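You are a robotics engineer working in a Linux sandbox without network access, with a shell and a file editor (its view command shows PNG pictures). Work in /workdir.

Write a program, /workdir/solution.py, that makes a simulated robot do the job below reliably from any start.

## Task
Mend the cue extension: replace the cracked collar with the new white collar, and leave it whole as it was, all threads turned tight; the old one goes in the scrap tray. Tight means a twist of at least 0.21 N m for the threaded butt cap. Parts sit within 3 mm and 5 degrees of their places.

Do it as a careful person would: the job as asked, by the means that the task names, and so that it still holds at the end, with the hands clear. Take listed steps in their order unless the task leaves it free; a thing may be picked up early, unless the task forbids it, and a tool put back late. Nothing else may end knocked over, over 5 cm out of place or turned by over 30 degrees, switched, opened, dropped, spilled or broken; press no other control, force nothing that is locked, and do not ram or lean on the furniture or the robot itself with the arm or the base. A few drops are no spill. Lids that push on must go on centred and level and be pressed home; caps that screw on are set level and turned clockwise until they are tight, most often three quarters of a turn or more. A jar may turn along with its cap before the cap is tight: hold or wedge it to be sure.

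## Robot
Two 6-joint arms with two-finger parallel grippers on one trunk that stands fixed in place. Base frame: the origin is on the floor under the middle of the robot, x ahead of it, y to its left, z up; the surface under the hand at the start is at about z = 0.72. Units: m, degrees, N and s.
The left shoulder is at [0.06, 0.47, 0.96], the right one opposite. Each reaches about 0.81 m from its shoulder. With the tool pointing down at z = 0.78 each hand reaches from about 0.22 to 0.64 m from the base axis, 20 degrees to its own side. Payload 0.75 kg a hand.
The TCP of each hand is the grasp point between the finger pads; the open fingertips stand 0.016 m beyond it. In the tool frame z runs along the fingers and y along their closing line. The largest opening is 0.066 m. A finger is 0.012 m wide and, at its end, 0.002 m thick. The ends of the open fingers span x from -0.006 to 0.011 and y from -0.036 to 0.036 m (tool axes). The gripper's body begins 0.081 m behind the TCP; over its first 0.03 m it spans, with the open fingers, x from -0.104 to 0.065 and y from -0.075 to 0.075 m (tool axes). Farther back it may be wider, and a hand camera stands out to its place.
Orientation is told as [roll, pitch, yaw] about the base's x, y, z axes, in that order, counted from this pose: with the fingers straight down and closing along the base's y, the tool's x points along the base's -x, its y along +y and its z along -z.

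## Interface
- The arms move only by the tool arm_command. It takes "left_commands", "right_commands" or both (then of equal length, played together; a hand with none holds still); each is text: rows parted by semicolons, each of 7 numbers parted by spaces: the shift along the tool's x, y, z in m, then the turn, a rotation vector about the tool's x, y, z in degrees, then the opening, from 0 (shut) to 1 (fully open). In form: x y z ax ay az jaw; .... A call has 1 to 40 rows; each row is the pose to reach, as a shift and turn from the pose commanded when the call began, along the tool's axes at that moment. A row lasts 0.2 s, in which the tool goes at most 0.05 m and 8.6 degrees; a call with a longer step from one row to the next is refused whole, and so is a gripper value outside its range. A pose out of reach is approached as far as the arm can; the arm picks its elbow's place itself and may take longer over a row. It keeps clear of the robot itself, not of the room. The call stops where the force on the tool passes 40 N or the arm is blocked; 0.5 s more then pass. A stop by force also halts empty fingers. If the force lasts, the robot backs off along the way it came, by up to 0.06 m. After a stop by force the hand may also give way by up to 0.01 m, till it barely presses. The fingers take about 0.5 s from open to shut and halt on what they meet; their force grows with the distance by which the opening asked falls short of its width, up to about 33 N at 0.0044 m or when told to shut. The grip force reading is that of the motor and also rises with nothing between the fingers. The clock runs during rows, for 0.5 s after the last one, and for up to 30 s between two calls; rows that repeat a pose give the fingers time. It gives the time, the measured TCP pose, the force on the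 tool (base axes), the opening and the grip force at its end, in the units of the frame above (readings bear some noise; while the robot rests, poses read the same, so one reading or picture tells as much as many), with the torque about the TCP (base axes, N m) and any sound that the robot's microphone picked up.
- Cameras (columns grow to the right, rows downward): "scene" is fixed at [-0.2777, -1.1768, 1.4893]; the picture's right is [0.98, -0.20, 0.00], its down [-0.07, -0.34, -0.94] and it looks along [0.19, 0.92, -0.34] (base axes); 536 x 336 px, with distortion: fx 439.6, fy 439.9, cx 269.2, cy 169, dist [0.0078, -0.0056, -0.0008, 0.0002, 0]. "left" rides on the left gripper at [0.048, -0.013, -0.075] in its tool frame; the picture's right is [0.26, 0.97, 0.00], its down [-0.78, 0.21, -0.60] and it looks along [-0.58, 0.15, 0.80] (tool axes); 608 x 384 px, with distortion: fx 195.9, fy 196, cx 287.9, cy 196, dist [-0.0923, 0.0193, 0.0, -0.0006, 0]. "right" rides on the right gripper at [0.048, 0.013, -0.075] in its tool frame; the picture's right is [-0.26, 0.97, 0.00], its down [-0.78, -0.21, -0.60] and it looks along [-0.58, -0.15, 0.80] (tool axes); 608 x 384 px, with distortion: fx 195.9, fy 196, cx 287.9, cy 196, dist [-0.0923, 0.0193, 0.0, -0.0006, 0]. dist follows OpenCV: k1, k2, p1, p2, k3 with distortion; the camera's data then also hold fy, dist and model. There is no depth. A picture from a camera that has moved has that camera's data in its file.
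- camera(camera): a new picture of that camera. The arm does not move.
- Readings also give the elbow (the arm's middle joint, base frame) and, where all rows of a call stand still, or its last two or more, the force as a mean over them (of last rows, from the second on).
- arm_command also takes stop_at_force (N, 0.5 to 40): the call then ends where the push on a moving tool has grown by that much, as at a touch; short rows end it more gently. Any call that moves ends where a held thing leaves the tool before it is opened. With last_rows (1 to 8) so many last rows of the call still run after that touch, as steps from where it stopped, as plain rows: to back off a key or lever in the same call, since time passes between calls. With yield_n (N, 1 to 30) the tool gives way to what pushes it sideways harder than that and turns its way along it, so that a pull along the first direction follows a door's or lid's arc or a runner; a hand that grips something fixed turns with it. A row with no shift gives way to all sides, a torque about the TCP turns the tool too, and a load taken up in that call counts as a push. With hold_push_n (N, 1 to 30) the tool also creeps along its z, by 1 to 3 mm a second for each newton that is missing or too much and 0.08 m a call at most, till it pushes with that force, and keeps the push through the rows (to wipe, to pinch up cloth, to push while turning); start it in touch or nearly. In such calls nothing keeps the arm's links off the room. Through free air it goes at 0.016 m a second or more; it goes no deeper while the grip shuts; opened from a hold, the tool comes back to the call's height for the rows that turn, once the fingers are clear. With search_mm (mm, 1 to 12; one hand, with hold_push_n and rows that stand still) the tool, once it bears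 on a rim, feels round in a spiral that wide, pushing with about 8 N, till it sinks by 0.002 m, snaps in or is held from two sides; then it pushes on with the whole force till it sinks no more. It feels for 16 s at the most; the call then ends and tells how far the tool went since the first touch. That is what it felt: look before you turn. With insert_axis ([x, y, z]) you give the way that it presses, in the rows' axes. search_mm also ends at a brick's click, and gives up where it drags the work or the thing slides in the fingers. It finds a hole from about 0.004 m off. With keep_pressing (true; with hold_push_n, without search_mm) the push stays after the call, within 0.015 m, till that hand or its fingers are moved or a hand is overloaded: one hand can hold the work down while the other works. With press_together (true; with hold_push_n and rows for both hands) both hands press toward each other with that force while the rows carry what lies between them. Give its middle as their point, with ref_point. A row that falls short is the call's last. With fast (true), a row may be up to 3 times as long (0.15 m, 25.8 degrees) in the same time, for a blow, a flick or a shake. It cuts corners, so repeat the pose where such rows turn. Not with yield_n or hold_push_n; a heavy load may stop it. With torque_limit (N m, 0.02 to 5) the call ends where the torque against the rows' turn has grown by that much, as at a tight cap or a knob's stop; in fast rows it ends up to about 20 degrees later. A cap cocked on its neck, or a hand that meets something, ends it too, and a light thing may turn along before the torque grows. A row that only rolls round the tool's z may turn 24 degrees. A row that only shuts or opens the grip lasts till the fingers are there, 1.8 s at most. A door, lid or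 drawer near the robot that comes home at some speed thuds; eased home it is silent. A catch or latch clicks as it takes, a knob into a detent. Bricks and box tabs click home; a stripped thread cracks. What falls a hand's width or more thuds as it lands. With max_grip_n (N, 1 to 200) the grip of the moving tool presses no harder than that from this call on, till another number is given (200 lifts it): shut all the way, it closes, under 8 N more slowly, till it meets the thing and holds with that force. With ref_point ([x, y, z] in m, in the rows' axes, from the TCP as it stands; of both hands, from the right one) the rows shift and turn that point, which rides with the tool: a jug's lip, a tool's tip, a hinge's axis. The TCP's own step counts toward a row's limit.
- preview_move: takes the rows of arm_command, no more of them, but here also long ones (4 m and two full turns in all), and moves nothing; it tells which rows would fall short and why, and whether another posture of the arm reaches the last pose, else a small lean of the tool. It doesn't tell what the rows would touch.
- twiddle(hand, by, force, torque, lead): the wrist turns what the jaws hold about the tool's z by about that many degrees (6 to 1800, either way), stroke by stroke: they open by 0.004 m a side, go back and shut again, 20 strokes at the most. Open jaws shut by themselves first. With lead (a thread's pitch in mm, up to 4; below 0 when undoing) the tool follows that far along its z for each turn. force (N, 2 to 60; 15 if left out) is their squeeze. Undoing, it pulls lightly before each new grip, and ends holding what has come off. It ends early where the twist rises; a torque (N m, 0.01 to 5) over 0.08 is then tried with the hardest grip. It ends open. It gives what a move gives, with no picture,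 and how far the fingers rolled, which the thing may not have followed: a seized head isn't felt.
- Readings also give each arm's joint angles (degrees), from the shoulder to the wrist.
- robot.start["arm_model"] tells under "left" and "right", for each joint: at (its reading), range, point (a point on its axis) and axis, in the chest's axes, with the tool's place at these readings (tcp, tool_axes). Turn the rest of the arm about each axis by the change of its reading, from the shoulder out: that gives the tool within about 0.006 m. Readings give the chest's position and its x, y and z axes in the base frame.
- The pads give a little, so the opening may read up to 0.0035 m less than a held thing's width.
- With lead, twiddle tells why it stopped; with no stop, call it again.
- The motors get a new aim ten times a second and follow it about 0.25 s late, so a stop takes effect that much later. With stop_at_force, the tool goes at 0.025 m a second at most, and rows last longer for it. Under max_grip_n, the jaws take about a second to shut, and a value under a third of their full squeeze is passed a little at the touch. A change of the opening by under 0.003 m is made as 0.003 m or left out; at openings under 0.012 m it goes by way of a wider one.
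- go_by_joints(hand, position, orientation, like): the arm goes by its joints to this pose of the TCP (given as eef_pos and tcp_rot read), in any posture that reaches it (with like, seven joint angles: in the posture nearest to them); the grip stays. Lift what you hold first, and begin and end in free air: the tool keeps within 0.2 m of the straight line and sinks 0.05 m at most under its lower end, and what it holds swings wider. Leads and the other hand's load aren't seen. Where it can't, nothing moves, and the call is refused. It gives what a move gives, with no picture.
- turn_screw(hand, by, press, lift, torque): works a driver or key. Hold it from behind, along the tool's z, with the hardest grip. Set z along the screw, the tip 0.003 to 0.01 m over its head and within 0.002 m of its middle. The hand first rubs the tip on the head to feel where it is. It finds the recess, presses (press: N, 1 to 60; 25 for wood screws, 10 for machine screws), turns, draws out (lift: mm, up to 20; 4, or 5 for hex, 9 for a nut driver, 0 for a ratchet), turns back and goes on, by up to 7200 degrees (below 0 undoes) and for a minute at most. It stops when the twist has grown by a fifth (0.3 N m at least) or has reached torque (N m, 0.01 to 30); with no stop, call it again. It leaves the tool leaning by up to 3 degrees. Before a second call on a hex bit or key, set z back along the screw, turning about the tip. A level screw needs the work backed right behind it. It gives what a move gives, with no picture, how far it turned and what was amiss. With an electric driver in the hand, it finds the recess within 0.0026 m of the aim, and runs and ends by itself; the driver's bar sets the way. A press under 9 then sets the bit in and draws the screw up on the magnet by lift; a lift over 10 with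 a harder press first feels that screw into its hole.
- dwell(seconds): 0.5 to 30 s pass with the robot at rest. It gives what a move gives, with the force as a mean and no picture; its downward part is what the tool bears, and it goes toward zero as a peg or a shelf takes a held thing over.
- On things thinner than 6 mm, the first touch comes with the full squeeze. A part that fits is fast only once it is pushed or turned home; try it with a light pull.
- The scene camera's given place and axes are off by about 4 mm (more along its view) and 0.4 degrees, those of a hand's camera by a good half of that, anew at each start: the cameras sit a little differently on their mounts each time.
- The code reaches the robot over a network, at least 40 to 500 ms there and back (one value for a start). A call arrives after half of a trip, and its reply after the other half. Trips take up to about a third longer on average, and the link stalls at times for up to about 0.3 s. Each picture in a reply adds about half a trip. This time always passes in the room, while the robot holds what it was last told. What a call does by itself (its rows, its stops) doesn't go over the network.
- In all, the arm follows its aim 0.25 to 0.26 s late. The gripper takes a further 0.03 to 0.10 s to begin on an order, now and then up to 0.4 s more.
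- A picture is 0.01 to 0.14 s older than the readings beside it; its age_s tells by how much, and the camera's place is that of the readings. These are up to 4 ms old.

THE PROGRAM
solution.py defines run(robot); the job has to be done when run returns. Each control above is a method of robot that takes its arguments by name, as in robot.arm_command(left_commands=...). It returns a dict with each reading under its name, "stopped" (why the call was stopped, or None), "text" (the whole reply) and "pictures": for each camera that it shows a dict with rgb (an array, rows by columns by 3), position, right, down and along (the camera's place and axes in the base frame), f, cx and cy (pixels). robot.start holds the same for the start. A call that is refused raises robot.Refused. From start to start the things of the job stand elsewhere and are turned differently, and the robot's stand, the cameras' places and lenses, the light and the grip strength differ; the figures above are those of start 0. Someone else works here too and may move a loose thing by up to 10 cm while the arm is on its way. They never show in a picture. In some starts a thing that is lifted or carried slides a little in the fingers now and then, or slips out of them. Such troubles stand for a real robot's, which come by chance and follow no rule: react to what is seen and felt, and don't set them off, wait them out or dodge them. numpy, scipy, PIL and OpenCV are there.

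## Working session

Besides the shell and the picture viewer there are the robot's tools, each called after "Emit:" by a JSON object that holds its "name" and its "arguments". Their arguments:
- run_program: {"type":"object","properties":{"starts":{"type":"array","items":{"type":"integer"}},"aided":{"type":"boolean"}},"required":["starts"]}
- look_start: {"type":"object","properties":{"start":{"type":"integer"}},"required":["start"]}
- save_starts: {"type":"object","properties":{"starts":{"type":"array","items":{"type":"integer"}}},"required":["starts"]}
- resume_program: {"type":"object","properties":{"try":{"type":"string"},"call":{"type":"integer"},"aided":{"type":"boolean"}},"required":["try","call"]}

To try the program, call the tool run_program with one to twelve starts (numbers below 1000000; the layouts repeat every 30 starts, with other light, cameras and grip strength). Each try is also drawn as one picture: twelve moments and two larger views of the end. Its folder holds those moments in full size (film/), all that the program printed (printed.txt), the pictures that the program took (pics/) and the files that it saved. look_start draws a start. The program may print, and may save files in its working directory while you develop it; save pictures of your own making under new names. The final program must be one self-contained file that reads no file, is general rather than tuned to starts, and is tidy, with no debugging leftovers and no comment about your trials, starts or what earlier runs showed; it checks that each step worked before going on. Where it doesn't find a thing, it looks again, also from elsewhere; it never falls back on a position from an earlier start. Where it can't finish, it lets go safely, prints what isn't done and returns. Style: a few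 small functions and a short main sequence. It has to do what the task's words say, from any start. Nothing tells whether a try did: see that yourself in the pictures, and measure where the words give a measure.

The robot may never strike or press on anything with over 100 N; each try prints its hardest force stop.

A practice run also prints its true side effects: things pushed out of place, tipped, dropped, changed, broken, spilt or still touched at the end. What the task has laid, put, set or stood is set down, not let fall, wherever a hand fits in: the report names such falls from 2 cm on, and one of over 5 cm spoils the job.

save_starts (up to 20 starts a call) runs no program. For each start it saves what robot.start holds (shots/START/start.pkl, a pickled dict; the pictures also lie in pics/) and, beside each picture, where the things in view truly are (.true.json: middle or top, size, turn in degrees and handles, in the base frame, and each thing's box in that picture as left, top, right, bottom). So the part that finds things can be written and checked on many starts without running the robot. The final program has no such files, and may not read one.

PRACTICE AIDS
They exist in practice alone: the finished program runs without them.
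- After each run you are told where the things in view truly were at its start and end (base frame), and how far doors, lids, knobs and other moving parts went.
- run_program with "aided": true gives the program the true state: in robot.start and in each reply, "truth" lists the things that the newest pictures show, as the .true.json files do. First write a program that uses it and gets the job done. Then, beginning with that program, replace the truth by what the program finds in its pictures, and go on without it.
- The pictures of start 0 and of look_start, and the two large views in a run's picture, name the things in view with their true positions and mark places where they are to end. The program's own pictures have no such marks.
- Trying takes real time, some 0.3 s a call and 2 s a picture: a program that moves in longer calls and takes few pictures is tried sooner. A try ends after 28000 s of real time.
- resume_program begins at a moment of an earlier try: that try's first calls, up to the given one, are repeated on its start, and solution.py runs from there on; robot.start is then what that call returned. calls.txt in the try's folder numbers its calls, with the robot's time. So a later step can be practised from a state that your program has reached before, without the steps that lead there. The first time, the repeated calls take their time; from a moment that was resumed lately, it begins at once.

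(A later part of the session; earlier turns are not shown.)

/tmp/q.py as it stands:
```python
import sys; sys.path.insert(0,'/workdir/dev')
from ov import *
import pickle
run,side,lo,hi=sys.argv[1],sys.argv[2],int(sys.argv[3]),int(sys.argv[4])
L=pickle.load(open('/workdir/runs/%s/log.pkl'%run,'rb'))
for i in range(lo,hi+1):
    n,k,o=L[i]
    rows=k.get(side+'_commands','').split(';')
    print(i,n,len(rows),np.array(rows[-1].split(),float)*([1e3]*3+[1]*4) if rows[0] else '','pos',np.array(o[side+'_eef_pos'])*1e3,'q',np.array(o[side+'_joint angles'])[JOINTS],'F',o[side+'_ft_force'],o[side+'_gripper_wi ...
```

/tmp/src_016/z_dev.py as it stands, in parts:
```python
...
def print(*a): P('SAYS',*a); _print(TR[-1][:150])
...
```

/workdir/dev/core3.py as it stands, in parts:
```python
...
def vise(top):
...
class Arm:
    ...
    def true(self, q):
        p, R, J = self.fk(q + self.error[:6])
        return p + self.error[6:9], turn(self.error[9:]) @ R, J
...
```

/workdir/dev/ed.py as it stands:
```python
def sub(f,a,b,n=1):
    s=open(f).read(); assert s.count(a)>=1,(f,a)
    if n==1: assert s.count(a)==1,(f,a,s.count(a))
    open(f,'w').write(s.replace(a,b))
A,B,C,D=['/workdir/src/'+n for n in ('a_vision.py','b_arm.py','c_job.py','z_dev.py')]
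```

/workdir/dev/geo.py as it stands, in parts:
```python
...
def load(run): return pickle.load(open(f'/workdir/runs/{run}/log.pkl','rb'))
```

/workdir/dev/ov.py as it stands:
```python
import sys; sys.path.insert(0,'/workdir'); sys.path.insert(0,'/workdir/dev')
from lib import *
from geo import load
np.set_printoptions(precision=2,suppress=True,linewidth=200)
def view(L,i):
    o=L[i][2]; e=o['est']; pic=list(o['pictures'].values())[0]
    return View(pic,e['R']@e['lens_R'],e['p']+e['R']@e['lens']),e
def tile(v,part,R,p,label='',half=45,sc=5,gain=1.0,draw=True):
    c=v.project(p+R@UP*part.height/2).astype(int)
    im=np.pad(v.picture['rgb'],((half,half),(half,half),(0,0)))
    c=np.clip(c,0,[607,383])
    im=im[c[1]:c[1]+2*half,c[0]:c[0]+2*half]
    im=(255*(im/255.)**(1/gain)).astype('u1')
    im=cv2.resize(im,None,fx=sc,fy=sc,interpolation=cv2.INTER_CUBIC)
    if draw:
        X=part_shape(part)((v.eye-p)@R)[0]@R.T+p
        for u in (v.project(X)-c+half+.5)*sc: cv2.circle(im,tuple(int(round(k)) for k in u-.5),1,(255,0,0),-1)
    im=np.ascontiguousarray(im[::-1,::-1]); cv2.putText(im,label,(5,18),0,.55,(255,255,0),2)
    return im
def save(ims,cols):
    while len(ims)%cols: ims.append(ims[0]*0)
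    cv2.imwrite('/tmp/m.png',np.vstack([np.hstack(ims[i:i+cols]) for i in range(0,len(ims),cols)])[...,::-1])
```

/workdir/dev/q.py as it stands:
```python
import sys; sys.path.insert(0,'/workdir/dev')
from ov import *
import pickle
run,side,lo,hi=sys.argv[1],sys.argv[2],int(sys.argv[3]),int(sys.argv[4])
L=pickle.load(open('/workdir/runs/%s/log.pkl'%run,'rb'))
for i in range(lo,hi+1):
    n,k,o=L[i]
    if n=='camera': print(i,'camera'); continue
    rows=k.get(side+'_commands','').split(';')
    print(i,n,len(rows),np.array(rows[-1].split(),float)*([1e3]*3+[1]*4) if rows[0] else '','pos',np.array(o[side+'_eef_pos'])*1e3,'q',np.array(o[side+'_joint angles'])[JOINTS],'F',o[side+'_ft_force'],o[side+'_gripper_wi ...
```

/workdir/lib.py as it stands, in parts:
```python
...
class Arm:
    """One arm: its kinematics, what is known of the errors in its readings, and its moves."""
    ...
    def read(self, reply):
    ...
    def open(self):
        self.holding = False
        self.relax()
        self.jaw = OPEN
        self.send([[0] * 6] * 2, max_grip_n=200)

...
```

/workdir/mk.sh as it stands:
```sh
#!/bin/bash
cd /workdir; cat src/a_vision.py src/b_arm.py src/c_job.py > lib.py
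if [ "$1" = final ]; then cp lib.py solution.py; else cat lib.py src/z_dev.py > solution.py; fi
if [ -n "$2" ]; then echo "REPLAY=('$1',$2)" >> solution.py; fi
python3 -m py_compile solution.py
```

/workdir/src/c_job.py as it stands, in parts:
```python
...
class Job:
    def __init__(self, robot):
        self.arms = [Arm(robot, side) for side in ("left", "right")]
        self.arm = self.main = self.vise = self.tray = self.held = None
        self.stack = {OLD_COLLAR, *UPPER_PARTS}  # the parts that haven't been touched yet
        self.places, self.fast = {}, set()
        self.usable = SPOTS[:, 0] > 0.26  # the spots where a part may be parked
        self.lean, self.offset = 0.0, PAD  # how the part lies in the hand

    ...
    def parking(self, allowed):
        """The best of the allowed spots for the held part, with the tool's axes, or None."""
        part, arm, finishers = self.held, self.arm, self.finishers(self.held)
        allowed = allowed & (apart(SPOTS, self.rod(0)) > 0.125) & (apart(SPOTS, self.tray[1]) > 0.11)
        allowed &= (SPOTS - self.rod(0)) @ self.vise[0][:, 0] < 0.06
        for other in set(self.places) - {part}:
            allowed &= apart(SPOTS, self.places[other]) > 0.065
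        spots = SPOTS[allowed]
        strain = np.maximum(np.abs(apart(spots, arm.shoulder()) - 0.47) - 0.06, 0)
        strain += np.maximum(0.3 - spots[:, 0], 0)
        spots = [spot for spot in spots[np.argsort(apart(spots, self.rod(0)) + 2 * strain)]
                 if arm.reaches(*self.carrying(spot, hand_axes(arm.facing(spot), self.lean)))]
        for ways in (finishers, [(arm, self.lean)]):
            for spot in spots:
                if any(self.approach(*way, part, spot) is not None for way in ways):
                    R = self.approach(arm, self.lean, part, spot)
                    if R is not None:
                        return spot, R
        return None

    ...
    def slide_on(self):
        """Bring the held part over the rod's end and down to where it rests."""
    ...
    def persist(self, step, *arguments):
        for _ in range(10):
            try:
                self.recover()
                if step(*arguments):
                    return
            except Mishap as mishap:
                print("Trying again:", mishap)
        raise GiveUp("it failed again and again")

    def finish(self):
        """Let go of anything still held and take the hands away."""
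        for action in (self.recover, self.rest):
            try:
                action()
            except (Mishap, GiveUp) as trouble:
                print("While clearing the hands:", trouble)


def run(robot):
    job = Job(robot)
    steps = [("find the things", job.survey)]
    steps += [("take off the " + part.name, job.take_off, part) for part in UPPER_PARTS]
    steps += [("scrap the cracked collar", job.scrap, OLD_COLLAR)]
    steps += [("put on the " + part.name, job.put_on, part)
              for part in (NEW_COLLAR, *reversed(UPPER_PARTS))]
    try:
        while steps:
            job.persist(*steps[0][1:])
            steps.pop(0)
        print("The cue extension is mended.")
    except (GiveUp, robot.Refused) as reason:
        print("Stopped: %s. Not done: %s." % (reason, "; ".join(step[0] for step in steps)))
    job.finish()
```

Emit:
{"name": "run_program", "arguments": {"starts": [121,122,123,126,127,128,129,130,131,132,133,136], "aided": true}}

```text
start 121: the program ran to its end; ended at 826 s after 581 calls; force stops 0; side effects: none; picture: runs/017_start121/film.png
truly, at the start (base frame, m): white collar middle [0.312, -0.135, 0.729], turned 48.0 degrees; silver trim ring middle [0.415, -0.04, 0.788], turned -90.0 degrees; red wooden sleeve middle [0.415, -0.04, 0.807], turned -90.0 degrees; brass balance weight middle [0.415, -0.04, 0.828], turned -90.0 degrees; blue inlay ring middle [0.415, -0.04, 0.84], turned -90.0 degrees; threaded butt cap middle [0.415, -0.04, 0.855], turned -90.0 degrees; push-on bumper middle [0.415, -0.04, 0.876], turned -90.0 degrees; cracked collar middle [0.415, -0.04, 0.774], turned -90.0 degrees; scrap tray top [0.334, 0.114, 0.724], turned -108.0 degrees; orange scrap tray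 middle [0.334, 0.114, 0.732], turned -108.0 degrees
truly, at the end (base frame, m): white collar middle [0.415, -0.04, 0.774], turned 45.0 degrees; silver trim ring middle [0.415, -0.04, 0.788], turned -92.0 degrees; red wooden sleeve middle [0.415, -0.04, 0.807], turned -92.0 degrees; brass balance weight middle [0.415, -0.04, 0.828], turned -91.0 degrees; blue inlay ring middle [0.415, -0.04, 0.84], turned -91.0 degrees; threaded butt cap middle [0.415, -0.04, 0.855], turned -139.0 degrees; push-on bumper middle [0.415, -0.04, 0.876], turned 6.0 degrees; cracked collar middle [0.34, 0.119, 0.733], turned -77.0 degrees; red tape gun middle [0.364, 0.365, 0.749], turned 0.0 degrees; brown carton right bottom flap middle [0.32, 0.555, 0.724], turned to -0.0 degrees (shut 90.0, open 0.0); brown carton back bottom flap middle [0.316, 0.59, 0.731], turned to 0.0 degrees (shut 90.0, open 0.0); orange scrap tray middle [0.334, 0.114, 0.732], turned -108.0 degrees; brown carton back wall middle [0.405, 0.59, 0.731], turned to 178.0 degrees (shut 90.0, open 0.0)
truly, parts that move: brown carton right bottom flap turns from 90 (shut) to 0 (open) degrees: -0 at the start, -0 to -0 on the way, -0 at the end; brown carton back bottom flap turns from 90 (shut) to 0 (open) degrees: 0 at the start, 0 to 0 on the way, 0 at the end; brown carton right wall turns from 90 (shut) to 0 (open) degrees: 2 at the start, 2 to 2 on the way, 2 at the end; brown carton back wall turns from 90 (shut) to 0 (open) degrees: 178 at the start, 178 to 178 on the way, 178 at the end; brown carton back top flap turns from 90 (shut) to 0 (open) degrees: 0 at the start, 0 to 0 on the way, 0 at the end; brown carton front bottom flap turns from 90 (shut) to 0 (open) degrees: 0 at the start, 0 to 0 on the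 way, 0 at the end
#501 SAYS Trying again: the bumper is not where it was
#580 SAYS The cue extension is mended.

start 122: the program ran to its end; ended at 822 s after 555 calls; force stops 0; side effects: none; picture: runs/017_start122/film.png
truly, at the start (base frame, m): white collar middle [0.293, 0.145, 0.729], turned -57.0 degrees; silver trim ring middle [0.415, 0.06, 0.788], turned -90.0 degrees; red wooden sleeve middle [0.415, 0.06, 0.807], turned -90.0 degrees; brass balance weight middle [0.415, 0.06, 0.828], turned -90.0 degrees; blue inlay ring middle [0.415, 0.06, 0.84], turned -90.0 degrees; threaded butt cap middle [0.415, 0.06, 0.855], turned -90.0 degrees; push-on bumper middle [0.415, 0.06, 0.876], turned -90.0 degrees; cracked collar middle [0.415, 0.06, 0.774], turned -90.0 degrees; scrap tray top [0.455, -0.1, 0.724], turned -90.0 degrees; orange scrap tray middle [0.455, -0.1, 0.732], turned -90.0 degrees; red tape gun middle [0.364, 0.465, 0.749], turned 0.0 degrees; cue extension leaflet middle [0.717, 0.052, 0.853], turned -100.0 degrees
truly, at the end (base frame, m): white collar middle [0.415, 0.06, 0.774], turned -49.0 degrees; silver trim ring middle [0.415, 0.06, 0.788], turned -93.0 degrees; red wooden sleeve middle [0.415, 0.06, 0.807], turned -87.0 degrees; brass balance weight middle [0.415, 0.06, 0.828], turned -85.0 degrees; blue inlay ring middle [0.415, 0.06, 0.84], turned -87.0 degrees; threaded butt cap middle [0.415, 0.06, 0.855], turned -132.0 degrees; push-on bumper middle [0.415, 0.06, 0.876], turned -90.0 degrees; cracked collar middle [0.462, -0.094, 0.733], turned -122.0 degrees; scrap tray top [0.455, -0.1, 0.724], turned -90.0 degrees; red tape gun middle [0.364, 0.465, 0.749], turned 0.0 degrees
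#143 SAYS Trying again: the part is no longer in the fingers
#554 SAYS The cue extension is mended.

start 123: the program ran to its end; ended at 768 s after 516 calls; force stops 0; side effects: none; picture: runs/017_start123/film.png
truly, at the start (base frame, m): white collar middle [0.4, 0.309, 0.729], turned 147.0 degrees; silver trim ring middle [0.465, 0.16, 0.788], turned -90.0 degrees; red wooden sleeve middle [0.465, 0.16, 0.807], turned -90.0 degrees; brass balance weight middle [0.465, 0.16, 0.828], turned -90.0 degrees; blue inlay ring middle [0.465, 0.16, 0.84], turned -90.0 degrees; threaded butt cap middle [0.465, 0.16, 0.855], turned -90.0 degrees; push-on bumper middle [0.465, 0.16, 0.876], turned -90.0 degrees; cracked collar middle [0.465, 0.16, 0.774], turned -90.0 degrees; scrap tray top [0.505, 0.0, 0.724], turned -90.0 degrees; orange scrap tray middle [0.505, 0.0, 0.732], turned -90.0 degrees; red tape gun middle [0.414, 0.565, 0.749], turned 0.0 degrees
truly, at the end (base frame, m): white collar middle [0.465, 0.16, 0.774], turned 135.0 degrees; silver trim ring middle [0.465, 0.16, 0.788], turned -81.0 degrees; red wooden sleeve middle [0.465, 0.16, 0.807], turned -87.0 degrees; brass balance weight middle [0.465, 0.16, 0.828], turned -89.0 degrees; blue inlay ring middle [0.465, 0.16, 0.84], turned -90.0 degrees; threaded butt cap middle [0.465, 0.16, 0.855], turned -122.0 degrees; push-on bumper middle [0.465, 0.16, 0.876], turned -88.0 degrees; cracked collar middle [0.51, -0.004, 0.733], turned -84.0 degrees; scrap tray top [0.505, 0.0, 0.724], turned -90.0 degrees; red tape gun middle [0.414, 0.565, 0.749], turned 0.0 degrees
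truly, parts that move: brown carton right top flap turns from 90 (shut) to 0 (open) degrees: -0 at the start, -0 to -0 on the way, -0 at the end; brown carton right bottom flap turns from 90 (shut) to 0 (open) degrees: -0 at the start, -0 to -0 on the way, -0 at the end; brown carton right wall turns from 90 (shut) to 0 (open) degrees: 2 at the start, 2 to 2 on the way, 2 at the end; brown carton back bottom flap turns from 90 (shut) to 0 (open) degrees: 0 at the start, 0 to 0 on the way, 0 at the end
#270 SAYS Trying again: the silver ring is not where it was
#515 SAYS The cue extension is mended.

start 126: the program ran to its end; ended at 993 s after 561 calls; force stops 0; side effects: none; picture: runs/017_start126/film.png
truly, at the start (base frame, m): white collar middle [0.384, 0.153, 0.729], turned 163.0 degrees; silver trim ring middle [0.415, 0.06, 0.788], turned -90.0 degrees; red wooden sleeve middle [0.415, 0.06, 0.807], turned -90.0 degrees; brass balance weight middle [0.415, 0.06, 0.828], turned -90.0 degrees; blue inlay ring middle [0.415, 0.06, 0.84], turned -90.0 degrees; threaded butt cap middle [0.415, 0.06, 0.855], turned -90.0 degrees; push-on bumper middle [0.415, 0.06, 0.876], turned -90.0 degrees; cracked collar middle [0.415, 0.06, 0.774], turned -90.0 degrees; scrap tray top [0.455, -0.1, 0.724], turned -90.0 degrees; orange scrap tray middle [0.455, -0.1, 0.732], turned -90.0 degrees; cue extension leaflet middle [0.683, 0.119, 0.853], turned -71.0 degrees
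truly, at the end (base frame, m): white collar middle [0.415, 0.06, 0.774], turned -140.0 degrees; silver trim ring middle [0.415, 0.06, 0.788], turned -81.0 degrees; red wooden sleeve middle [0.415, 0.06, 0.807], turned -85.0 degrees; brass balance weight middle [0.415, 0.06, 0.828], turned -86.0 degrees; blue inlay ring middle [0.415, 0.06, 0.84], turned -94.0 degrees; threaded butt cap middle [0.415, 0.06, 0.855], turned -118.0 degrees; push-on bumper middle [0.415, 0.06, 0.876], turned -91.0 degrees; cracked collar middle [0.459, -0.097, 0.733], turned -99.0 degrees; scrap tray top [0.455, -0.1, 0.724], turned -90.0 degrees; red tape gun middle [0.364, 0.465, 0.749], turned 0.0 degrees; orange scrap tray middle [0.455, -0.1, 0.732], turned -90.0 degrees
#392 SAYS Trying again: the blue ring is not where it was
#560 SAYS The cue extension is mended.

start 127: the program ran to its end; ended at 800 s after 547 calls; force stops 0; side effects: none; picture: runs/017_start127/film.png
truly, at the start (base frame, m): white collar middle [0.467, 0.294, 0.729], turned 134.0 degrees; red wooden sleeve middle [0.465, 0.16, 0.807], turned -90.0 degrees; threaded butt cap middle [0.465, 0.16, 0.855], turned -90.0 degrees; push-on bumper middle [0.465, 0.16, 0.876], turned -90.0 degrees; cracked collar middle [0.465, 0.16, 0.774], turned -90.0 degrees; scrap tray top [0.505, 0.0, 0.724], turned -90.0 degrees; orange scrap tray middle [0.505, 0.0, 0.732], turned -90.0 degrees; red tape gun middle [0.414, 0.565, 0.749], turned 0.0 degrees
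truly, at the end (base frame, m): white collar middle [0.465, 0.16, 0.774], turned 117.0 degrees; silver trim ring middle [0.465, 0.16, 0.788], turned -110.0 degrees; red wooden sleeve middle [0.465, 0.16, 0.807], turned -74.0 degrees; brass balance weight middle [0.465, 0.16, 0.828], turned -89.0 degrees; blue inlay ring middle [0.465, 0.16, 0.84], turned -90.0 degrees; threaded butt cap middle [0.465, 0.16, 0.855], turned -132.0 degrees; push-on bumper middle [0.465, 0.16, 0.876], turned -88.0 degrees; cracked collar middle [0.509, -0.005, 0.733], turned -84.0 degrees; scrap tray top [0.505, 0.0, 0.724], turned -90.0 degrees; red tape gun middle [0.414, 0.565, 0.749], turned 0.0 degrees
truly, parts that move: brown carton right top flap turns from 90 (shut) to 0 (open) degrees: -0 at the start, -0 to -0 on the way, -0 at the end; brown carton back top flap turns from 90 (shut) to 0 (open) degrees: 0 at the start, 0 to 0 on the way, 0 at the end
#295 SAYS Trying again: the red sleeve is not where it was
#546 SAYS The cue extension is mended.

start 128: the program ran to its end; ended at 935 s after 623 calls; force stops 0; side effects: none; picture: runs/017_start128/film.png
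truly, at the start (base frame, m): white collar middle [0.237, 0.15, 0.729], turned 142.0 degrees; silver trim ring middle [0.415, 0.06, 0.788], turned -90.0 degrees; red wooden sleeve middle [0.415, 0.06, 0.807], turned -90.0 degrees; brass balance weight middle [0.415, 0.06, 0.828], turned -90.0 degrees; blue inlay ring middle [0.415, 0.06, 0.84], turned -90.0 degrees; threaded butt cap middle [0.415, 0.06, 0.855], turned -90.0 degrees; push-on bumper middle [0.415, 0.06, 0.876], turned -90.0 degrees; cracked collar middle [0.415, 0.06, 0.774], turned -90.0 degrees; scrap tray top [0.455, -0.1, 0.724], turned -90.0 degrees; orange scrap tray middle [0.455, -0.1, 0.732], turned -90.0 degrees; cue extension leaflet middle [0.667, 0.024, 0.853], turned -97.0 degrees
truly, at the end (base frame, m): white collar middle [0.415, 0.06, 0.774], turned -151.0 degrees; silver trim ring middle [0.415, 0.06, 0.788], turned -86.0 degrees; red wooden sleeve middle [0.415, 0.06, 0.807], turned -87.0 degrees; brass balance weight middle [0.415, 0.059, 0.828], turned -86.0 degrees; blue inlay ring middle [0.415, 0.06, 0.84], turned -88.0 degrees; threaded butt cap middle [0.415, 0.06, 0.855], turned -165.0 degrees; push-on bumper middle [0.415, 0.06, 0.876], turned -90.0 degrees; cracked collar middle [0.463, -0.094, 0.733], turned -114.0 degrees; scrap tray top [0.455, -0.1, 0.724], turned -90.0 degrees; red tape gun middle [0.364, 0.465, 0.749], turned 0.0 degrees
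truly, parts that move: brown carton right bottom flap turns from 90 (shut) to 0 (open) degrees: -0 at the start, -0 to -0 on the way, -0 at the end; brown carton back wall turns from 90 (shut) to 0 (open) degrees: 178 at the start, 178 to 178 on the way, 178 at the end; brown carton back top flap turns from 90 (shut) to 0 (open) degrees: 0 at the start, 0 to 0 on the way, 0 at the end; brown carton back bottom flap turns from 90 (shut) to 0 (open) degrees: 0 at the start, 0 to 0 on the way, 0 at the end; brown carton right top flap turns from 90 (shut) to 0 (open) degrees: -0 at the start, -0 to -0 on the way, -0 at the end
#419 SAYS Trying again: the part is no longer in the fingers
#622 SAYS The cue extension is mended.

start 129: the program ran to its end; ended at 707 s after 508 calls; force stops 0; side effects: none; picture: runs/017_start129/film.png
truly, at the start (base frame, m): white collar middle [0.318, 0.177, 0.729], turned -174.0 degrees; red wooden sleeve middle [0.465, 0.11, 0.807], turned -90.0 degrees; cracked collar middle [0.465, 0.11, 0.774], turned -90.0 degrees; scrap tray top [0.505, -0.05, 0.724], turned -90.0 degrees; orange scrap tray middle [0.505, -0.05, 0.732], turned -90.0 degrees
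truly, at the end (base frame, m): white collar middle [0.465, 0.11, 0.774], turned -167.0 degrees; silver trim ring middle [0.465, 0.11, 0.788], turned -112.0 degrees; red wooden sleeve middle [0.465, 0.109, 0.807], turned -89.0 degrees; brass balance weight middle [0.465, 0.11, 0.828], turned -88.0 degrees; blue inlay ring middle [0.465, 0.109, 0.84], turned -89.0 degrees; threaded butt cap middle [0.465, 0.11, 0.855], turned -131.0 degrees; push-on bumper middle [0.465, 0.11, 0.876], turned -88.0 degrees; cracked collar middle [0.507, -0.054, 0.733], turned -92.0 degrees; scrap tray top [0.505, -0.051, 0.724], turned -90.0 degrees; red tape gun middle [0.414, 0.515, 0.749], turned 0.0 degrees
truly, parts that move: brown carton right top flap turns from 90 (shut) to 0 (open) degrees: -0 at the start, -0 to -0 on the way, -0 at the end
#507 SAYS The cue extension is mended.

start 130: the program ran to its end; ended at 809 s after 526 calls; force stops 0; side effects: none; picture: runs/017_start130/film.png
truly, at the start (base frame, m): white collar middle [0.376, 0.168, 0.729], turned 116.0 degrees; silver trim ring middle [0.465, 0.11, 0.788], turned -90.0 degrees; red wooden sleeve middle [0.465, 0.11, 0.807], turned -90.0 degrees; threaded butt cap middle [0.465, 0.11, 0.855], turned -90.0 degrees; push-on bumper middle [0.465, 0.11, 0.876], turned -90.0 degrees; cracked collar middle [0.465, 0.11, 0.774], turned -90.0 degrees; scrap tray top [0.505, -0.05, 0.724], turned -90.0 degrees; orange scrap tray middle [0.505, -0.05, 0.732], turned -90.0 degrees; red tape gun middle [0.414, 0.515, 0.749], turned 0.0 degrees
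truly, at the end (base frame, m): white collar middle [0.465, 0.11, 0.774], turned 134.0 degrees; silver trim ring middle [0.465, 0.11, 0.788], turned -80.0 degrees; red wooden sleeve middle [0.465, 0.11, 0.807], turned -139.0 degrees; brass balance weight middle [0.465, 0.11, 0.828], turned -88.0 degrees; blue inlay ring middle [0.465, 0.11, 0.84], turned -89.0 degrees; threaded butt cap middle [0.465, 0.11, 0.855], turned -129.0 degrees; push-on bumper middle [0.465, 0.11, 0.876], turned -87.0 degrees; cracked collar middle [0.51, -0.056, 0.733], turned -86.0 degrees; scrap tray top [0.506, -0.052, 0.724], turned -90.0 degrees; red tape gun middle [0.414, 0.515, 0.749], turned 0.0 degrees
truly, parts that move: brown carton right wall turns from 90 (shut) to 0 (open) degrees: 2 at the start, 2 to 2 on the way, 2 at the end; brown carton right top flap turns from 90 (shut) to 0 (open) degrees: -0 at the start, -0 to -0 on the way, -0 at the end
#304 SAYS Trying again: the red sleeve is not where it was
#525 SAYS The cue extension is mended.

start 131: the program ran to its end; ended at 817 s after 510 calls; force stops 0; side effects: none; picture: runs/017_start131/film.png
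truly, at the start (base frame, m): white collar middle [0.308, 0.11, 0.729], turned -88.0 degrees; silver trim ring middle [0.465, 0.11, 0.788], turned -90.0 degrees; red wooden sleeve middle [0.465, 0.11, 0.807], turned -90.0 degrees; brass balance weight middle [0.465, 0.11, 0.828], turned -90.0 degrees; blue inlay ring middle [0.465, 0.11, 0.84], turned -90.0 degrees; threaded butt cap middle [0.465, 0.11, 0.855], turned -90.0 degrees; push-on bumper middle [0.465, 0.11, 0.876], turned -90.0 degrees; cracked collar middle [0.465, 0.11, 0.774], turned -90.0 degrees; scrap tray top [0.505, -0.05, 0.724], turned -90.0 degrees; orange scrap tray middle [0.505, -0.05, 0.732], turned -90.0 degrees
truly, at the end (base frame, m): white collar middle [0.465, 0.11, 0.774], turned -80.0 degrees; silver trim ring middle [0.465, 0.11, 0.788], turned -76.0 degrees; red wooden sleeve middle [0.465, 0.11, 0.807], turned -80.0 degrees; brass balance weight middle [0.465, 0.11, 0.828], turned -89.0 degrees; blue inlay ring middle [0.465, 0.11, 0.84], turned -119.0 degrees; threaded butt cap middle [0.465, 0.11, 0.855], turned -118.0 degrees; push-on bumper middle [0.465, 0.11, 0.876], turned -90.0 degrees; cracked collar middle [0.507, -0.056, 0.733], turned -89.0 degrees; scrap tray top [0.506, -0.051, 0.724], turned -90.0 degrees; red tape gun middle [0.414, 0.515, 0.749], turned 0.0 degrees
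truly, parts that move: brown carton right wall turns from 90 (shut) to 0 (open) degrees: 2 at the start, 2 to 2 on the way, 2 at the end; brown carton right top flap turns from 90 (shut) to 0 (open) degrees: -0 at the start, -0 to -0 on the way, -0 at the end; brown carton back wall turns from 90 (shut) to 0 (open) degrees: 178 at the start, 178 to 178 on the way, 178 at the end
#509 SAYS The cue extension is mended.

start 132: the program ran to its end; ended at 853 s after 529 calls; force stops 0; side effects: none; picture: runs/017_start132/film.png
truly, at the start (base frame, m): white collar middle [0.327, 0.14, 0.729], turned -173.0 degrees; silver trim ring middle [0.465, 0.11, 0.788], turned -90.0 degrees; red wooden sleeve middle [0.465, 0.11, 0.807], turned -90.0 degrees; brass balance weight middle [0.465, 0.11, 0.828], turned -90.0 degrees; blue inlay ring middle [0.465, 0.11, 0.84], turned -90.0 degrees; threaded butt cap middle [0.465, 0.11, 0.855], turned -90.0 degrees; push-on bumper middle [0.465, 0.11, 0.876], turned -90.0 degrees; cracked collar middle [0.465, 0.11, 0.774], turned -90.0 degrees; scrap tray top [0.505, -0.05, 0.724], turned -90.0 degrees; orange scrap tray middle [0.505, -0.05, 0.732], turned -90.0 degrees
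truly, at the end (base frame, m): white collar middle [0.465, 0.11, 0.774], turned -153.0 degrees; silver trim ring middle [0.465, 0.11, 0.788], turned -88.0 degrees; red wooden sleeve middle [0.465, 0.11, 0.807], turned -84.0 degrees; brass balance weight middle [0.465, 0.11, 0.828], turned -89.0 degrees; blue inlay ring middle [0.465, 0.11, 0.84], turned -89.0 degrees; threaded butt cap middle [0.465, 0.11, 0.855], turned -119.0 degrees; push-on bumper middle [0.465, 0.11, 0.876], turned -90.0 degrees; cracked collar middle [0.511, -0.056, 0.733], turned -85.0 degrees; scrap tray top [0.506, -0.051, 0.724], turned -90.0 degrees; red tape gun middle [0.414, 0.515, 0.749], turned 0.0 degrees
truly, parts that move: brown carton right wall turns from 90 (shut) to 0 (open) degrees: 2 at the start, 2 to 2 on the way, 2 at the end; brown carton right top flap turns from 90 (shut) to 0 (open) degrees: -0 at the start, -0 to -0 on the way, -0 at the end
#528 SAYS The cue extension is mended.

start 133: the program ran to its end; ended at 820 s after 574 calls; force stops 0; side effects: none; picture: runs/017_start133/film.png
truly, at the start (base frame, m): white collar middle [0.294, 0.145, 0.729], turned -162.0 degrees; scrap tray top [0.505, -0.05, 0.724], turned -90.0 degrees; orange scrap tray middle [0.505, -0.05, 0.732], turned -90.0 degrees; red tape gun middle [0.414, 0.515, 0.749], turned 0.0 degrees
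truly, at the end (base frame, m): white collar middle [0.465, 0.11, 0.774], turned -150.0 degrees; silver trim ring middle [0.465, 0.11, 0.788], turned -78.0 degrees; red wooden sleeve middle [0.465, 0.11, 0.807], turned -81.0 degrees; brass balance weight middle [0.465, 0.11, 0.828], turned -104.0 degrees; blue inlay ring middle [0.465, 0.11, 0.84], turned -88.0 degrees; threaded butt cap middle [0.465, 0.11, 0.855], turned -127.0 degrees; push-on bumper middle [0.465, 0.11, 0.876], turned -106.0 degrees; cracked collar middle [0.511, -0.046, 0.733], turned -99.0 degrees; scrap tray top [0.505, -0.05, 0.724], turned -90.0 degrees; red tape gun middle [0.414, 0.515, 0.749], turned 0.0 degrees
truly, parts that move: brown carton right top flap turns from 90 (shut) to 0 (open) degrees: -0 at the start, -0 to -0 on the way, -0 at the end
#530 SAYS Trying again: the bumper is not where it was
#573 SAYS The cue extension is mended.

start 136: the program ran to its end; ended at 802 s after 586 calls; force stops 0; side effects: none; picture: runs/017_start136/film.png
truly, at the start (base frame, m): white collar middle [0.339, -0.086, 0.729], turned -173.0 degrees; silver trim ring middle [0.415, 0.06, 0.788], turned -90.0 degrees; red wooden sleeve middle [0.415, 0.06, 0.807], turned -90.0 degrees; cracked collar middle [0.415, 0.06, 0.774], turned -90.0 degrees; scrap tray top [0.455, -0.1, 0.724], turned -90.0 degrees; orange scrap tray middle [0.455, -0.1, 0.732], turned -90.0 degrees; cue extension leaflet middle [0.641, 0.045, 0.853], turned -89.0 degrees; red tape gun middle [0.364, 0.465, 0.749], turned 0.0 degrees
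truly, at the end (base frame, m): white collar middle [0.415, 0.059, 0.774], turned -158.0 degrees; silver trim ring middle [0.415, 0.059, 0.788], turned -86.0 degrees; red wooden sleeve middle [0.415, 0.06, 0.807], turned -87.0 degrees; brass balance weight middle [0.415, 0.06, 0.828], turned -87.0 degrees; blue inlay ring middle [0.415, 0.06, 0.84], turned -88.0 degrees; threaded butt cap middle [0.415, 0.06, 0.855], turned -136.0 degrees; push-on bumper middle [0.415, 0.06, 0.876], turned -96.0 degrees; cracked collar middle [0.46, -0.098, 0.733], turned 171.0 degrees; scrap tray top [0.455, -0.1, 0.724], turned -90.0 degrees; red tape gun middle [0.364, 0.465, 0.749], turned 0.0 degrees
truly, parts that move: brown carton right top flap turns from 90 (shut) to 0 (open) degrees: -0 at the start, -0 to -0 on the way, -0 at the end
#387 SAYS Trying again: the part is no longer in the fingers
#585 SAYS The cue extension is mended.
```

```bash
cd /workdir; python3 dev/an.py 017 | grep -v "vise share\|is mended" | cut -c1-175; grep -h settle runs/017*/trace.txt | awk '{print $3}' | sort -V | uniq -c | tr '\n' ';'
```

```text
== 017_start121
   | #19  spot [306.93 426.87  -1.42] 0.81 0.55  TRUE [ 312. -135.    0.] t0
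  TAKE_OFF silver  | #215  measure [426.87 -45.78  63.51] 0.56 0.68  TRUE [415. -40.  63.] t0
  PUT_ON bumper | #501 SAYS Trying again: the bumper is not where it was
  PUT_ON bumper | #526  hold [ 4.84  0.23 19.81] lean 23.6 0.82 at [281.46  18.63 181.42]  TRUE [268.  30. 184.] t4
  PUT_ON bumper | #550  hold [ 0.8   0.01 18.3 ] lean 10.0 0.68 at [300.79 -26.52  26.32]  TRUE [289. -14.  28.] t0
  PUT_ON bumper | #561 PUT_ON bumper
  PUT_ON bumper | #578 PUT_ON bumper
  searches 0
== 017_start122
  TAKE_OFF brass w | #143   STOP stopped in row 7 (left hand): the held thing left the tool; the commanded pose is now the measured one []
  TAKE_OFF brass w | #143 SAYS Trying again: the part is no longer in the fingers
  TAKE_OFF brass w | #165 TAKE_OFF brass weight
  TAKE_OFF red sle | #170  spot [425.22  68.53  73.12] 0.68 0.66  TRUE [415.  60.  73.] t0
  TAKE_OFF silver  | #206  hold [ 5.29  0.32 26.2 ] lean 10.0 0.88 at [342.05 214.37 175.13]  TRUE [323. 203. 175.] t2
  SCRAP cracked co | #249   jump [4.91 8.72 2.95] [ 1.52  0.53 -2.55]
  SCRAP cracked co | #253   jump [-2.48 -2.26 -2.83] [-0.42  0.09 -0.16]
  PUT_ON white col | #309   STOP stopped in row 3 (left hand): it sank and bears again, or is held from two sides; the commanded pose is now th ['the left tool went since the 
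  searches 1
== 017_start123
  PUT_ON silver ri | #270 SAYS Trying again: the silver ring is not where it was
  PUT_ON silver ri | #297 PUT_ON silver ring
  searches 0
== 017_start126
  SCRAP cracked co | #243 lens right False [ 48.   12.7 -75.2]
  SCRAP cracked co | #244   jump [-11.15 -21.02  -7.04] [ 0.48  1.34 -4.86]
  SCRAP cracked co | #247   jump [-1.05 -1.35  5.52] [-0.52 -0.65 -0.11]
  PUT_ON blue ring | #392 SAYS Trying again: the blue ring is not where it was
  searches 1
== 017_start127
  PUT_ON silver ri | #276  hold [ 5.22  0.24 22.89] lean 10.0 0.88 at [461.18 181.04 170.36]  TRUE [464. 164. 172.] t1
  PUT_ON red sleev | #295 SAYS Trying again: the red sleeve is not where it was
  PUT_ON red sleev | #326 PUT_ON red sleeve
  searches 1
== 017_start128
  TAKE_OFF brass w | #167  spot [411.27  67.29  95.7 ] 0.78 0.52  TRUE [415.  60. 101.] t0
  TAKE_OFF red sle | #191  spot [408.49  69.72  75.59] 0.73 0.64  TRUE [415.  60.  73.] t0
  PUT_ON white col | #350 PUT_ON white collar
  PUT_ON brass wei | #419   STOP stopped in row 4 (left hand): the held thing left the tool; the commanded pose is now the measured one []
  PUT_ON brass wei | #419 SAYS Trying again: the part is no longer in the fingers
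  searches 0
== 017_start129
  TAKE_OFF red sle | #167  spot [463.24 112.43  75.27] 0.73 0.66  TRUE [465. 110.  73.] t0
  PUT_ON bumper | #476  hold [ 6.13  0.24 23.02] lean 10.0 0.93 at [344.2   93.83  29.92]  TRUE [343.  96.  32.] t1
  searches 0
== 017_start130
  TAKE_OFF red sle | #167  spot [464.55 109.73  76.21] 0.67 0.71  TRUE [465. 110.  73.] t0
  PUT_ON silver ri | #293   STOP stopped in row 3 (left hand): it sank and bears again, or is held from two sides; the commanded pose is now th ['the left tool went since the 
  PUT_ON red sleev | #304 SAYS Trying again: the red sleeve is not where it was
  PUT_ON red sleev | #334 PUT_ON red sleeve
  PUT_ON bumper | #504   STOP stopped in row 3 (left hand): it sank and bears again, or is held from two sides; the commanded pose is now th ['the left tool went since the fir
  searches 3
== 017_start131
  TAKE_OFF red sle | #161  spot [459.2  107.89  74.45] 0.69 0.66  TRUE [465. 110.  73.] t0
  searches 0
== 017_start132
  PUT_ON red sleev | #325  spot [468.89  96.68  75.66] 0.65 0.68  TRUE [465. 110.  73.] t0
  searches 1
== 017_start133
  SCRAP cracked co | #247   jump [11.47  3.27  1.03] [-0.46  0.4  -3.29]
  PUT_ON bumper | #530 SAYS Trying again: the bumper is not where it was
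  PUT_ON bumper | #571 PUT_ON bumper
  searches 0
== 017_start136
  SCRAP cracked co | #242   jump [11.22  9.46  1.92] [-0.03 -3.32  2.55]
  PUT_ON brass wei | #387   STOP stopped in row 5 (left hand): the held thing left the tool; the commanded pose is now the measured one []
  PUT_ON brass wei | #387 SAYS Trying again: the part is no longer in the fingers
  PUT_ON bumper | #552  hold [ 2.46  0.08 23.67] lean 10.0 0.88 at [301.45  75.    26.02]  TRUE [287.  68.  28.] t1
  PUT_ON bumper | #563   STOP stopped in row 3 (left hand): it sank and bears again, or is held from two sides; the commanded pose is now th ['the left tool went since the fir
  searches 2
     40 x0;    129 x1;    143 x2;     88 x3;     46 x4;     13 x5;      6 x6;      1 x7;      1 x8;
```

```bash
cd /workdir; for a in "122 132 166" "128 408 440" "136 378 405"; do set -- $a; echo == $1; awk -v a=$2 -v b=$3 '{n=substr($1,2)+0} n>=a && n<=b' runs/017_start$1/trace.txt | grep -v "press z\|settle\|vise share" | cut -c1-150; done; python3 dev/q.py 017_start122 left 142 144;  python3 dev/q.py 017_start128 left 418 420; python3 dev/q.py 017_start136 left 386 388
```

```text
== 122
#133  spot [490.81 174.24  -3.57] 0.97 1.00  TRUE [474. 170.   0.] t0
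#133 TAKE_OFF brass weight
#135  spot [426.05  67.16  98.06] 0.76 0.84  TRUE [415.  60. 101.] t0
#138  measure [425.63  67.78 100.25] 0.70 0.86  TRUE [415.  60. 101.] t0
#140  measure [425.8   67.72 100.06] 0.67 0.79  TRUE [415.  60. 101.] t0
#142   shut 0.0302
#142  grasped [ 3.95  0.   19.36] q [50. 39. 75. -3. 56. -1.]
#143   STOP stopped in row 7 (left hand): the held thing left the tool; the commanded pose is now the measured one []
#143 SAYS Trying again: the part is no longer in the fingers
#144 TAKE_OFF brass weight
#147  spot [426.16  67.68  97.59] 0.75 0.86  TRUE [415.  60. 101.] t0
#150  measure [425.57  68.57  99.72] 0.75 0.80  TRUE [415.  60. 101.] t0
#152  measure [425.41  68.61 100.05] 0.69 0.79  TRUE [415.  60. 101.] t0
#153   shut 0.0298
#153  grasped [ 4.64 -0.   20.22] q [50. 39. 75. -4. 57. -1.]
#155  hold [ 4.12  0.2  20.31] lean 10.0 0.86 at [425.    70.02 169.57]  TRUE [414.  62. 171.] t0
#155 park left lean 10.0
#157  hold [ 4.08  0.13 20.33] lean 10.0 0.86 at [462.7  239.63 179.27]  TRUE [442. 233. 179.] t1
#165 TAKE_OFF brass weight
== 128
#409  spot [292.57  21.12   1.03] 0.98 0.91  TRUE [300.  12.   0.] t0
#412  measure [291.22  21.74  -0.37] 0.98 0.89  TRUE [300.  12.   0.] t0
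#414  measure [291.06  21.71  -0.72] 0.97 0.88  TRUE [300.  12.   0.] t0
#418   shut 0.03
#418  grasped [ 3.93  0.   19.71] q [62. 45. 84.  0. 43. -1.]
#419   STOP stopped in row 4 (left hand): the held thing left the tool; the commanded pose is now the measured one []
#419 SAYS Trying again: the part is no longer in the fingers
#420 PUT_ON brass weight
#423  spot [301.31  24.59  -2.77] 0.98 0.88  TRUE [308.  15.   0.] t0
#426  measure [299.58  25.08  -0.57] 0.97 0.88  TRUE [308.  15.   0.] t0
#428  measure [299.19  25.43  -0.86] 0.98 0.88  TRUE [308.  15.   0.] t0
#432   shut 0.0298
#432  grasped [ 3.77  0.   19.05] q [61. 45. 84.  1. 43. -1.]
#434  hold [ 3.67 -0.01 18.92] lean 10.0 0.79 at [298.14  23.18  27.89]  TRUE [306.  13.  28.] t0
#434 slide_on left lean 10.0
#437  hold [ 3.63  0.03 19.06] lean 10.0 0.82 at [409.69  70.39 178.65]  TRUE [415.  61. 179.] t1
== 136
#380  measure [315.01  -1.3   -1.42] 0.96 0.88  TRUE [304.  -8.   0.] t0
#382  measure [315.28  -1.06  -1.69] 0.97 0.84  TRUE [304.  -8.   0.] t0
#386   shut 0.03
#386  grasped [ 4.33 -0.   19.98] q [64. 48. 79. -4. 41. -1.]
#387   STOP stopped in row 5 (left hand): the held thing left the tool; the commanded pose is now the measured one []
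#387 SAYS Trying again: the part is no longer in the fingers
#388 PUT_ON brass weight
#391  spot [315.32  -2.89  -1.56] 0.99 0.91  TRUE [305.  -7.   0.] t0
#394  measure [316.23  -0.43  -1.87] 0.98 0.86  TRUE [305.  -7.   0.] t0
#396  measure [316.48  -0.2   -1.83] 0.98 0.84  TRUE [305.  -7.   0.] t0
#397   shut 0.03
#397  grasped [ 4.79 -0.   19.8 ] q [64. 48. 79. -3. 42. -1.]
#399  hold [ 4.82  0.04 19.8 ] lean 10.0 0.84 at [317.59  -1.79  25.28]  TRUE [306.  -8.  27.] t0
#399 slide_on left lean 10.0
#402  hold [ 5.    0.   19.32] lean 10.0 0.86 at [432.28  64.28 176.61]  TRUE [419.  64. 177.] t1
142 arm_command 2 [0. 0. 0. 0. 0. 0. 0.] pos [414.7  56.2 839.9] q [50.4 38.8 74.9 -3.4 56.  -1.2] F [0.3, 0.0, 5.3] 0.0302
143 arm_command 11 [-19.16   6.39 -89.03  -0.39  -1.89  -0.65   0.  ] pos [414.   58.1 871.2] q [50.4 36.2 73.  -3.5 60.8 -1.1] F [3.4, -3.1, 1.7] 0.0072
144 arm_command 2 [0.  0.  0.  0.  0.  0.  0.8] pos [413.8  58.8 871.1] q [50.4 36.2 73.  -3.5 61.  -1.1] F [2.8, -2.6, -0.7] 0.053
418 arm_command 2 [0. 0. 0. 0. 0. 0. 0.] pos [302.9  14.  741.9] q [61.9 45.3 83.8  0.4 42.7 -1.1] F [-4.6, 9.5, 1.6] 0.03
419 arm_command 4 [ -7.69  -0.25 -40.76   0.03  -0.84   0.04   0.  ] pos [302.9  15.1 771.2] q [61.8 41.8 83.8  0.2 46.5 -1.4] F [1.5, -1.4, 0.0] 0.0
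420 arm_command 2 [0.  0.  0.  0.  0.  0.  0.8] pos [302.4  15.4 771.1] q [61.8 41.8 83.8  0.3 46.7 -1.4] F [-2.1, 3.4, 0.2] 0.0527
386 arm_command 2 [0. 0. 0. 0. 0. 0. 0.] pos [301.4 -14.4 739.4] q [64.4 48.  79.2 -3.7 41.5 -0.8] F [2.2, -3.0, 0.0] 0.03
387 arm_command 5 [ -2.76   1.92 -28.46  -0.15   0.49  -0.03   0.  ] pos [302.  -14.4 769.2] q [64.4 44.6 79.1 -3.7 45.1 -0.9] F [-2.2, 5.2, 0.5] 0.0
388 arm_command 2 [0.  0.  0.  0.  0.  0.  0.8] pos [302.  -14.6 769.3] q [64.4 44.6 79.1 -3.7 45.1 -0.9] F [-2.3, 4.9, -1.2] 0.0528
```

```bash
cd /workdir; python3 - <<'E'
import glob,re,json
import numpy as np
def nums(s): return np.array(re.findall(r'-?\d+\.?\d*',s),float)
for d in sorted(glob.glob('runs/01[67]*')):
    T=open(d+'/trace.txt').read().split('\n')
    i=[k for k,l in enumerate(T) if 'screw_down' in l]; j=[k for k,l in enumerate(T) if 'PUT_ON bumper' in l][0]
    seg=T[i[0]:j]; rolls=[l.split() for l in seg if ' roll ' in l]
    m=[nums(l.split('[')[1])[2] for l in seg if 'measure' in l]
    F=[max(abs(nums(l.split('[')[2])[2]) for l in T if 'bear' in l and l.count('[')==2 and 'STOP' not in l)]
    print(d[-3:],len(i),'strokes',sum(r[2]=='-160' for r in rolls),'last',[(r[4],r[6]) for r in rolls[-5:]],'z',m[-1],'press',F,'snap',sum('snap' in l for l in T))
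E
python3 - <<'E'
import glob,json,numpy as np
seen={}
for f in sorted(glob.glob('/workdir/shots/*/pics/*.true.json')):
    s=int(f.split('/')[3]); T=json.load(open(f)); T=T if isinstance(T,list) else T.get('things',T)
    for t in T:
        if 'leaflet' in t['name']: seen.setdefault(s%30,{})['l']=(t['centre'],t.get('yaw'),t.get('size'),t.get('tilt'))
        if 'sleeve' in t['name'] or 'cracked' in t['name']: seen.setdefault(s%30,{})['r']=t['centre']
        if 'white' in t['name']: seen.setdefault(s%30,{})['w']=t['centre']
for k in sorted(seen):
    v=seen[k]
    if 'l' in v and 'r' in v: print(k,(np.array(v['l'][0])-v['r']).round(3)[:2],v['l'][1:], 'white',(np.array(v['w'])-v['r']).round(3)[:2] if 'w' in v else None)
E
```

```text
3 [0.251 0.068] (-101.0, [0.42, 0.193, 0.265], 0) white [-0.065  0.149]
6 [0.268 0.059] (-71.0, [0.42, 0.193, 0.265], 0) white [-0.031  0.093]
7 [0.264 0.099] (-74.0, [0.42, 0.193, 0.265], 0) white [0.002 0.134]
16 [ 0.226 -0.014] (-89.0, [0.42, 0.193, 0.265], 0) white [-0.076 -0.145]
18 [0.26  0.015] (-105.0, [0.42, 0.193, 0.265], 0) white [-0.086  0.09 ]
19 [0.279 0.037] (-97.0, [0.42, 0.193, 0.265], 0) white [-0.093 -0.117]
20 [0.277 0.108] (-109.0, [0.42, 0.193, 0.265], 0) white [-0.085  0.22 ]
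22 [0.289 0.074] (-81.0, [0.42, 0.193, 0.265], 0) white [0.074 0.126]
26 [ 0.23  -0.008] (-90.0, [0.42, 0.193, 0.265], 0) white [-0.043  0.083]Traceback (most recent call last):
  File "<stdin>", line 8, in <module>
IndexError: index 2 is out of bounds for axis 0 with size 0
```

```bash
cd /workdir; python3 - <<'E'
import glob,re,json
import numpy as np
def nums(s): return np.array(re.findall(r'-?\d+\.?\d*',s),float)
for d in sorted(glob.glob('runs/01[67]*')):
    T=open(d+'/trace.txt').read().split('\n')
    i=[k for k,l in enumerate(T) if 'screw_down' in l]; j=[k for k,l in enumerate(T) if 'PUT_ON bumper' in l][0]
    seg=T[i[0]:j]; rolls=[l.split() for l in seg if ' roll ' in l]
    m=[nums(l.split('[')[1])[2] for l in seg if 'measure' in l]
    F=[max(abs(nums(l.split('[')[2])[2]) for l in T if '  bear ' in l)]
    print(d[-3:],len(i),'strokes',sum(r[2]=='-160' for r in rolls),'last',' '.join(r[4]+':'+r[6] for r in rolls[-5:]),'z',m[-1],'press',float(F[0]),'snap',sum('snap' in l for l in T))
E
```

```text
Traceback (most recent call last):
  File "<stdin>", line 8, in <module>
IndexError: index 2 is out of bounds for axis 0 with size 0
```

```bash
cd /workdir; python3 - <<'E'
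import glob,re,json
import numpy as np
def nums(s): return np.array(re.findall(r'-?\d+\.?\d*',s),float)
for d in sorted(glob.glob('runs/01[67]*')):
    T=open(d+'/trace.txt').read().split('\n')
    i=[k for k,l in enumerate(T) if 'screw_down' in l]; j=[k for k,l in enumerate(T) if 'PUT_ON bumper' in l][0]
    seg=T[i[0]:j]; rolls=[l.split() for l in seg if ' roll ' in l]
    m=[nums(l.split('[')[1])[2] for l in seg if ' measure [' in l]
    F=[max(abs(nums(l.split('[')[2])[2]) for l in T if '  bear [' in l)]
    print(d[-3:],len(i),'strokes',sum(r[2]=='-160' for r in rolls),'last',' '.join(r[4]+':'+r[6] for r in rolls[-5:]),'z',m[-1],'press',float(F[0]),'snap',sum('snap' in l for l in T))
E
```

```text
113 1 strokes 5 last -32.0:-0.08 -31.9:0.11 -31.9:0.24 -32.0:0.38 -32.1:0.55 z 123.18 press 18.5 snap 1
t44 1 strokes 5 last -38.0:-0.15 -38.0:0.03 -38.0:0.17 -38.0:0.29 -38.1:0.50 z 121.73 press 10.1 snap 1
t64 1 strokes 5 last -38.3:0.28 -39.2:0.31 -39.7:0.38 -40.7:0.36 -41.3:0.47 z 122.84 press 23.3 snap 1
t80 1 strokes 5 last -34.5:-0.14 -34.4:0.04 -34.3:0.15 -34.4:0.33 -34.4:0.43 z 123.65 press 24.1 snap 1
121 1 strokes 5 last -50.6:-0.11 -50.6:0.05 -50.5:0.18 -50.5:0.33 -50.6:0.46 z 123.24 press 11.4 snap 1
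122 1 strokes 5 last -49.5:-0.07 -49.4:0.12 -49.5:0.24 -49.6:0.36 -49.6:0.46 z 121.68 press 16.6 snap 1
123 1 strokes 5 last -28.0:-0.09 -28.0:0.09 -28.0:0.25 -28.1:0.33 -28.2:0.52 z 123.4 press 17.6 snap 1
126 1 strokes 5 last -35.4:-0.12 -35.4:0.03 -35.4:0.23 -35.5:0.37 -35.8:0.44 z 122.72 press 12.0 snap 1
127 1 strokes 6 last -58.0:0.19 -58.6:0.33 -59.5:0.33 -59.9:0.38 -60.9:0.43 z 122.48 press 16.7 snap 1
128 1 strokes 5 last -44.0:-0.13 -44.0:-0.03 -44.0:0.18 -44.2:0.27 -44.5:0.43 z 122.79 press 22.8 snap 1
129 1 strokes 5 last -51.4:-0.12 -51.4:0.01 -51.5:0.15 -51.6:0.33 -51.7:0.47 z 121.87 press 18.0 snap 1
130 1 strokes 5 last -49.7:-0.19 -49.6:-0.05 -49.7:0.13 -49.7:0.32 -49.9:0.43 z 121.18 press 21.5 snap 1
131 1 strokes 5 last -37.0:0.25 -37.6:0.28 -38.4:0.32 -39.0:0.36 -39.7:0.43 z 121.94 press 17.4 snap 1
132 1 strokes 5 last -36.9:0.30 -37.5:0.33 -38.4:0.40 -38.9:0.41 -39.6:0.47 z 122.34 press 17.9 snap 1
133 1 strokes 5 last -27.5:-0.19 -27.5:0.01 -27.5:0.12 -27.5:0.35 -27.6:0.43 z 123.05 press 14.9 snap 1
136 1 strokes 5 last -47.5:0.16 -47.7:0.28 -48.2:0.31 -49.1:0.34 -49.8:0.45 z 122.84 press 13.3 snap 1
```

```bash
cd /workdir; cp -r src /tmp/src_017; python3 - <<'E'
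import sys; sys.path.insert(0,'dev')
from ed import *
sub(C,"@ self.vise[0][:, 0] < 0.06","@ self.vise[0][:, 0] < 0.035  # the leaflet stands behind")
sub(C,'''        self.arms = [Arm(robot, side) for side in ("left", "right")]
''','''        self.arms = [Arm(robot, side) for side in ("left", "right")]
        self.mishaps = (Mishap, robot.Refused, np.linalg.LinAlgError)
''')
sub(C,'''            except Mishap as mishap:
''','''            except self.mishaps as mishap:
''')
sub(C,'''        for action in (self.recover, self.rest):
            try:
                action()
            except (Mishap, GiveUp) as trouble:
''','''        for action in (self.recover, lambda: self.held and self.slide_on(), self.rest):
            try:
                action()
            except (GiveUp, *self.mishaps) as trouble:
''')
sub(C,"    except (GiveUp, robot.Refused) as reason:","    except GiveUp as reason:")
E
./mk.sh; time python3 dev/plan.py 2 2>&1 | tail -34 | cut -c1-200
```

```text
Traceback (most recent call last):
  File "/workdir/dev/plan.py", line 46, in <module>
    t=time.time(); print(s,sim(make(s)),'%.1fs'%(time.time()-t))
                               ~~~~^^^
  File "/workdir/dev/plan.py", line 12, in make
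    T=truth(s); j=Job(Rb); tr=[T[k] for k in T if 'tray' in k][0]
                  ~~~^^^^
  File "/workdir/lib.py", line 646, in __init__
    self.mishaps = (Mishap, robot.Refused, np.linalg.LinAlgError)
                            ^^^^^^^^^^^^^
AttributeError: type object 'Rb' has no attribute 'Refused'
real	0m0.353s
user	0m0.530s
sys	0m0.028s
```

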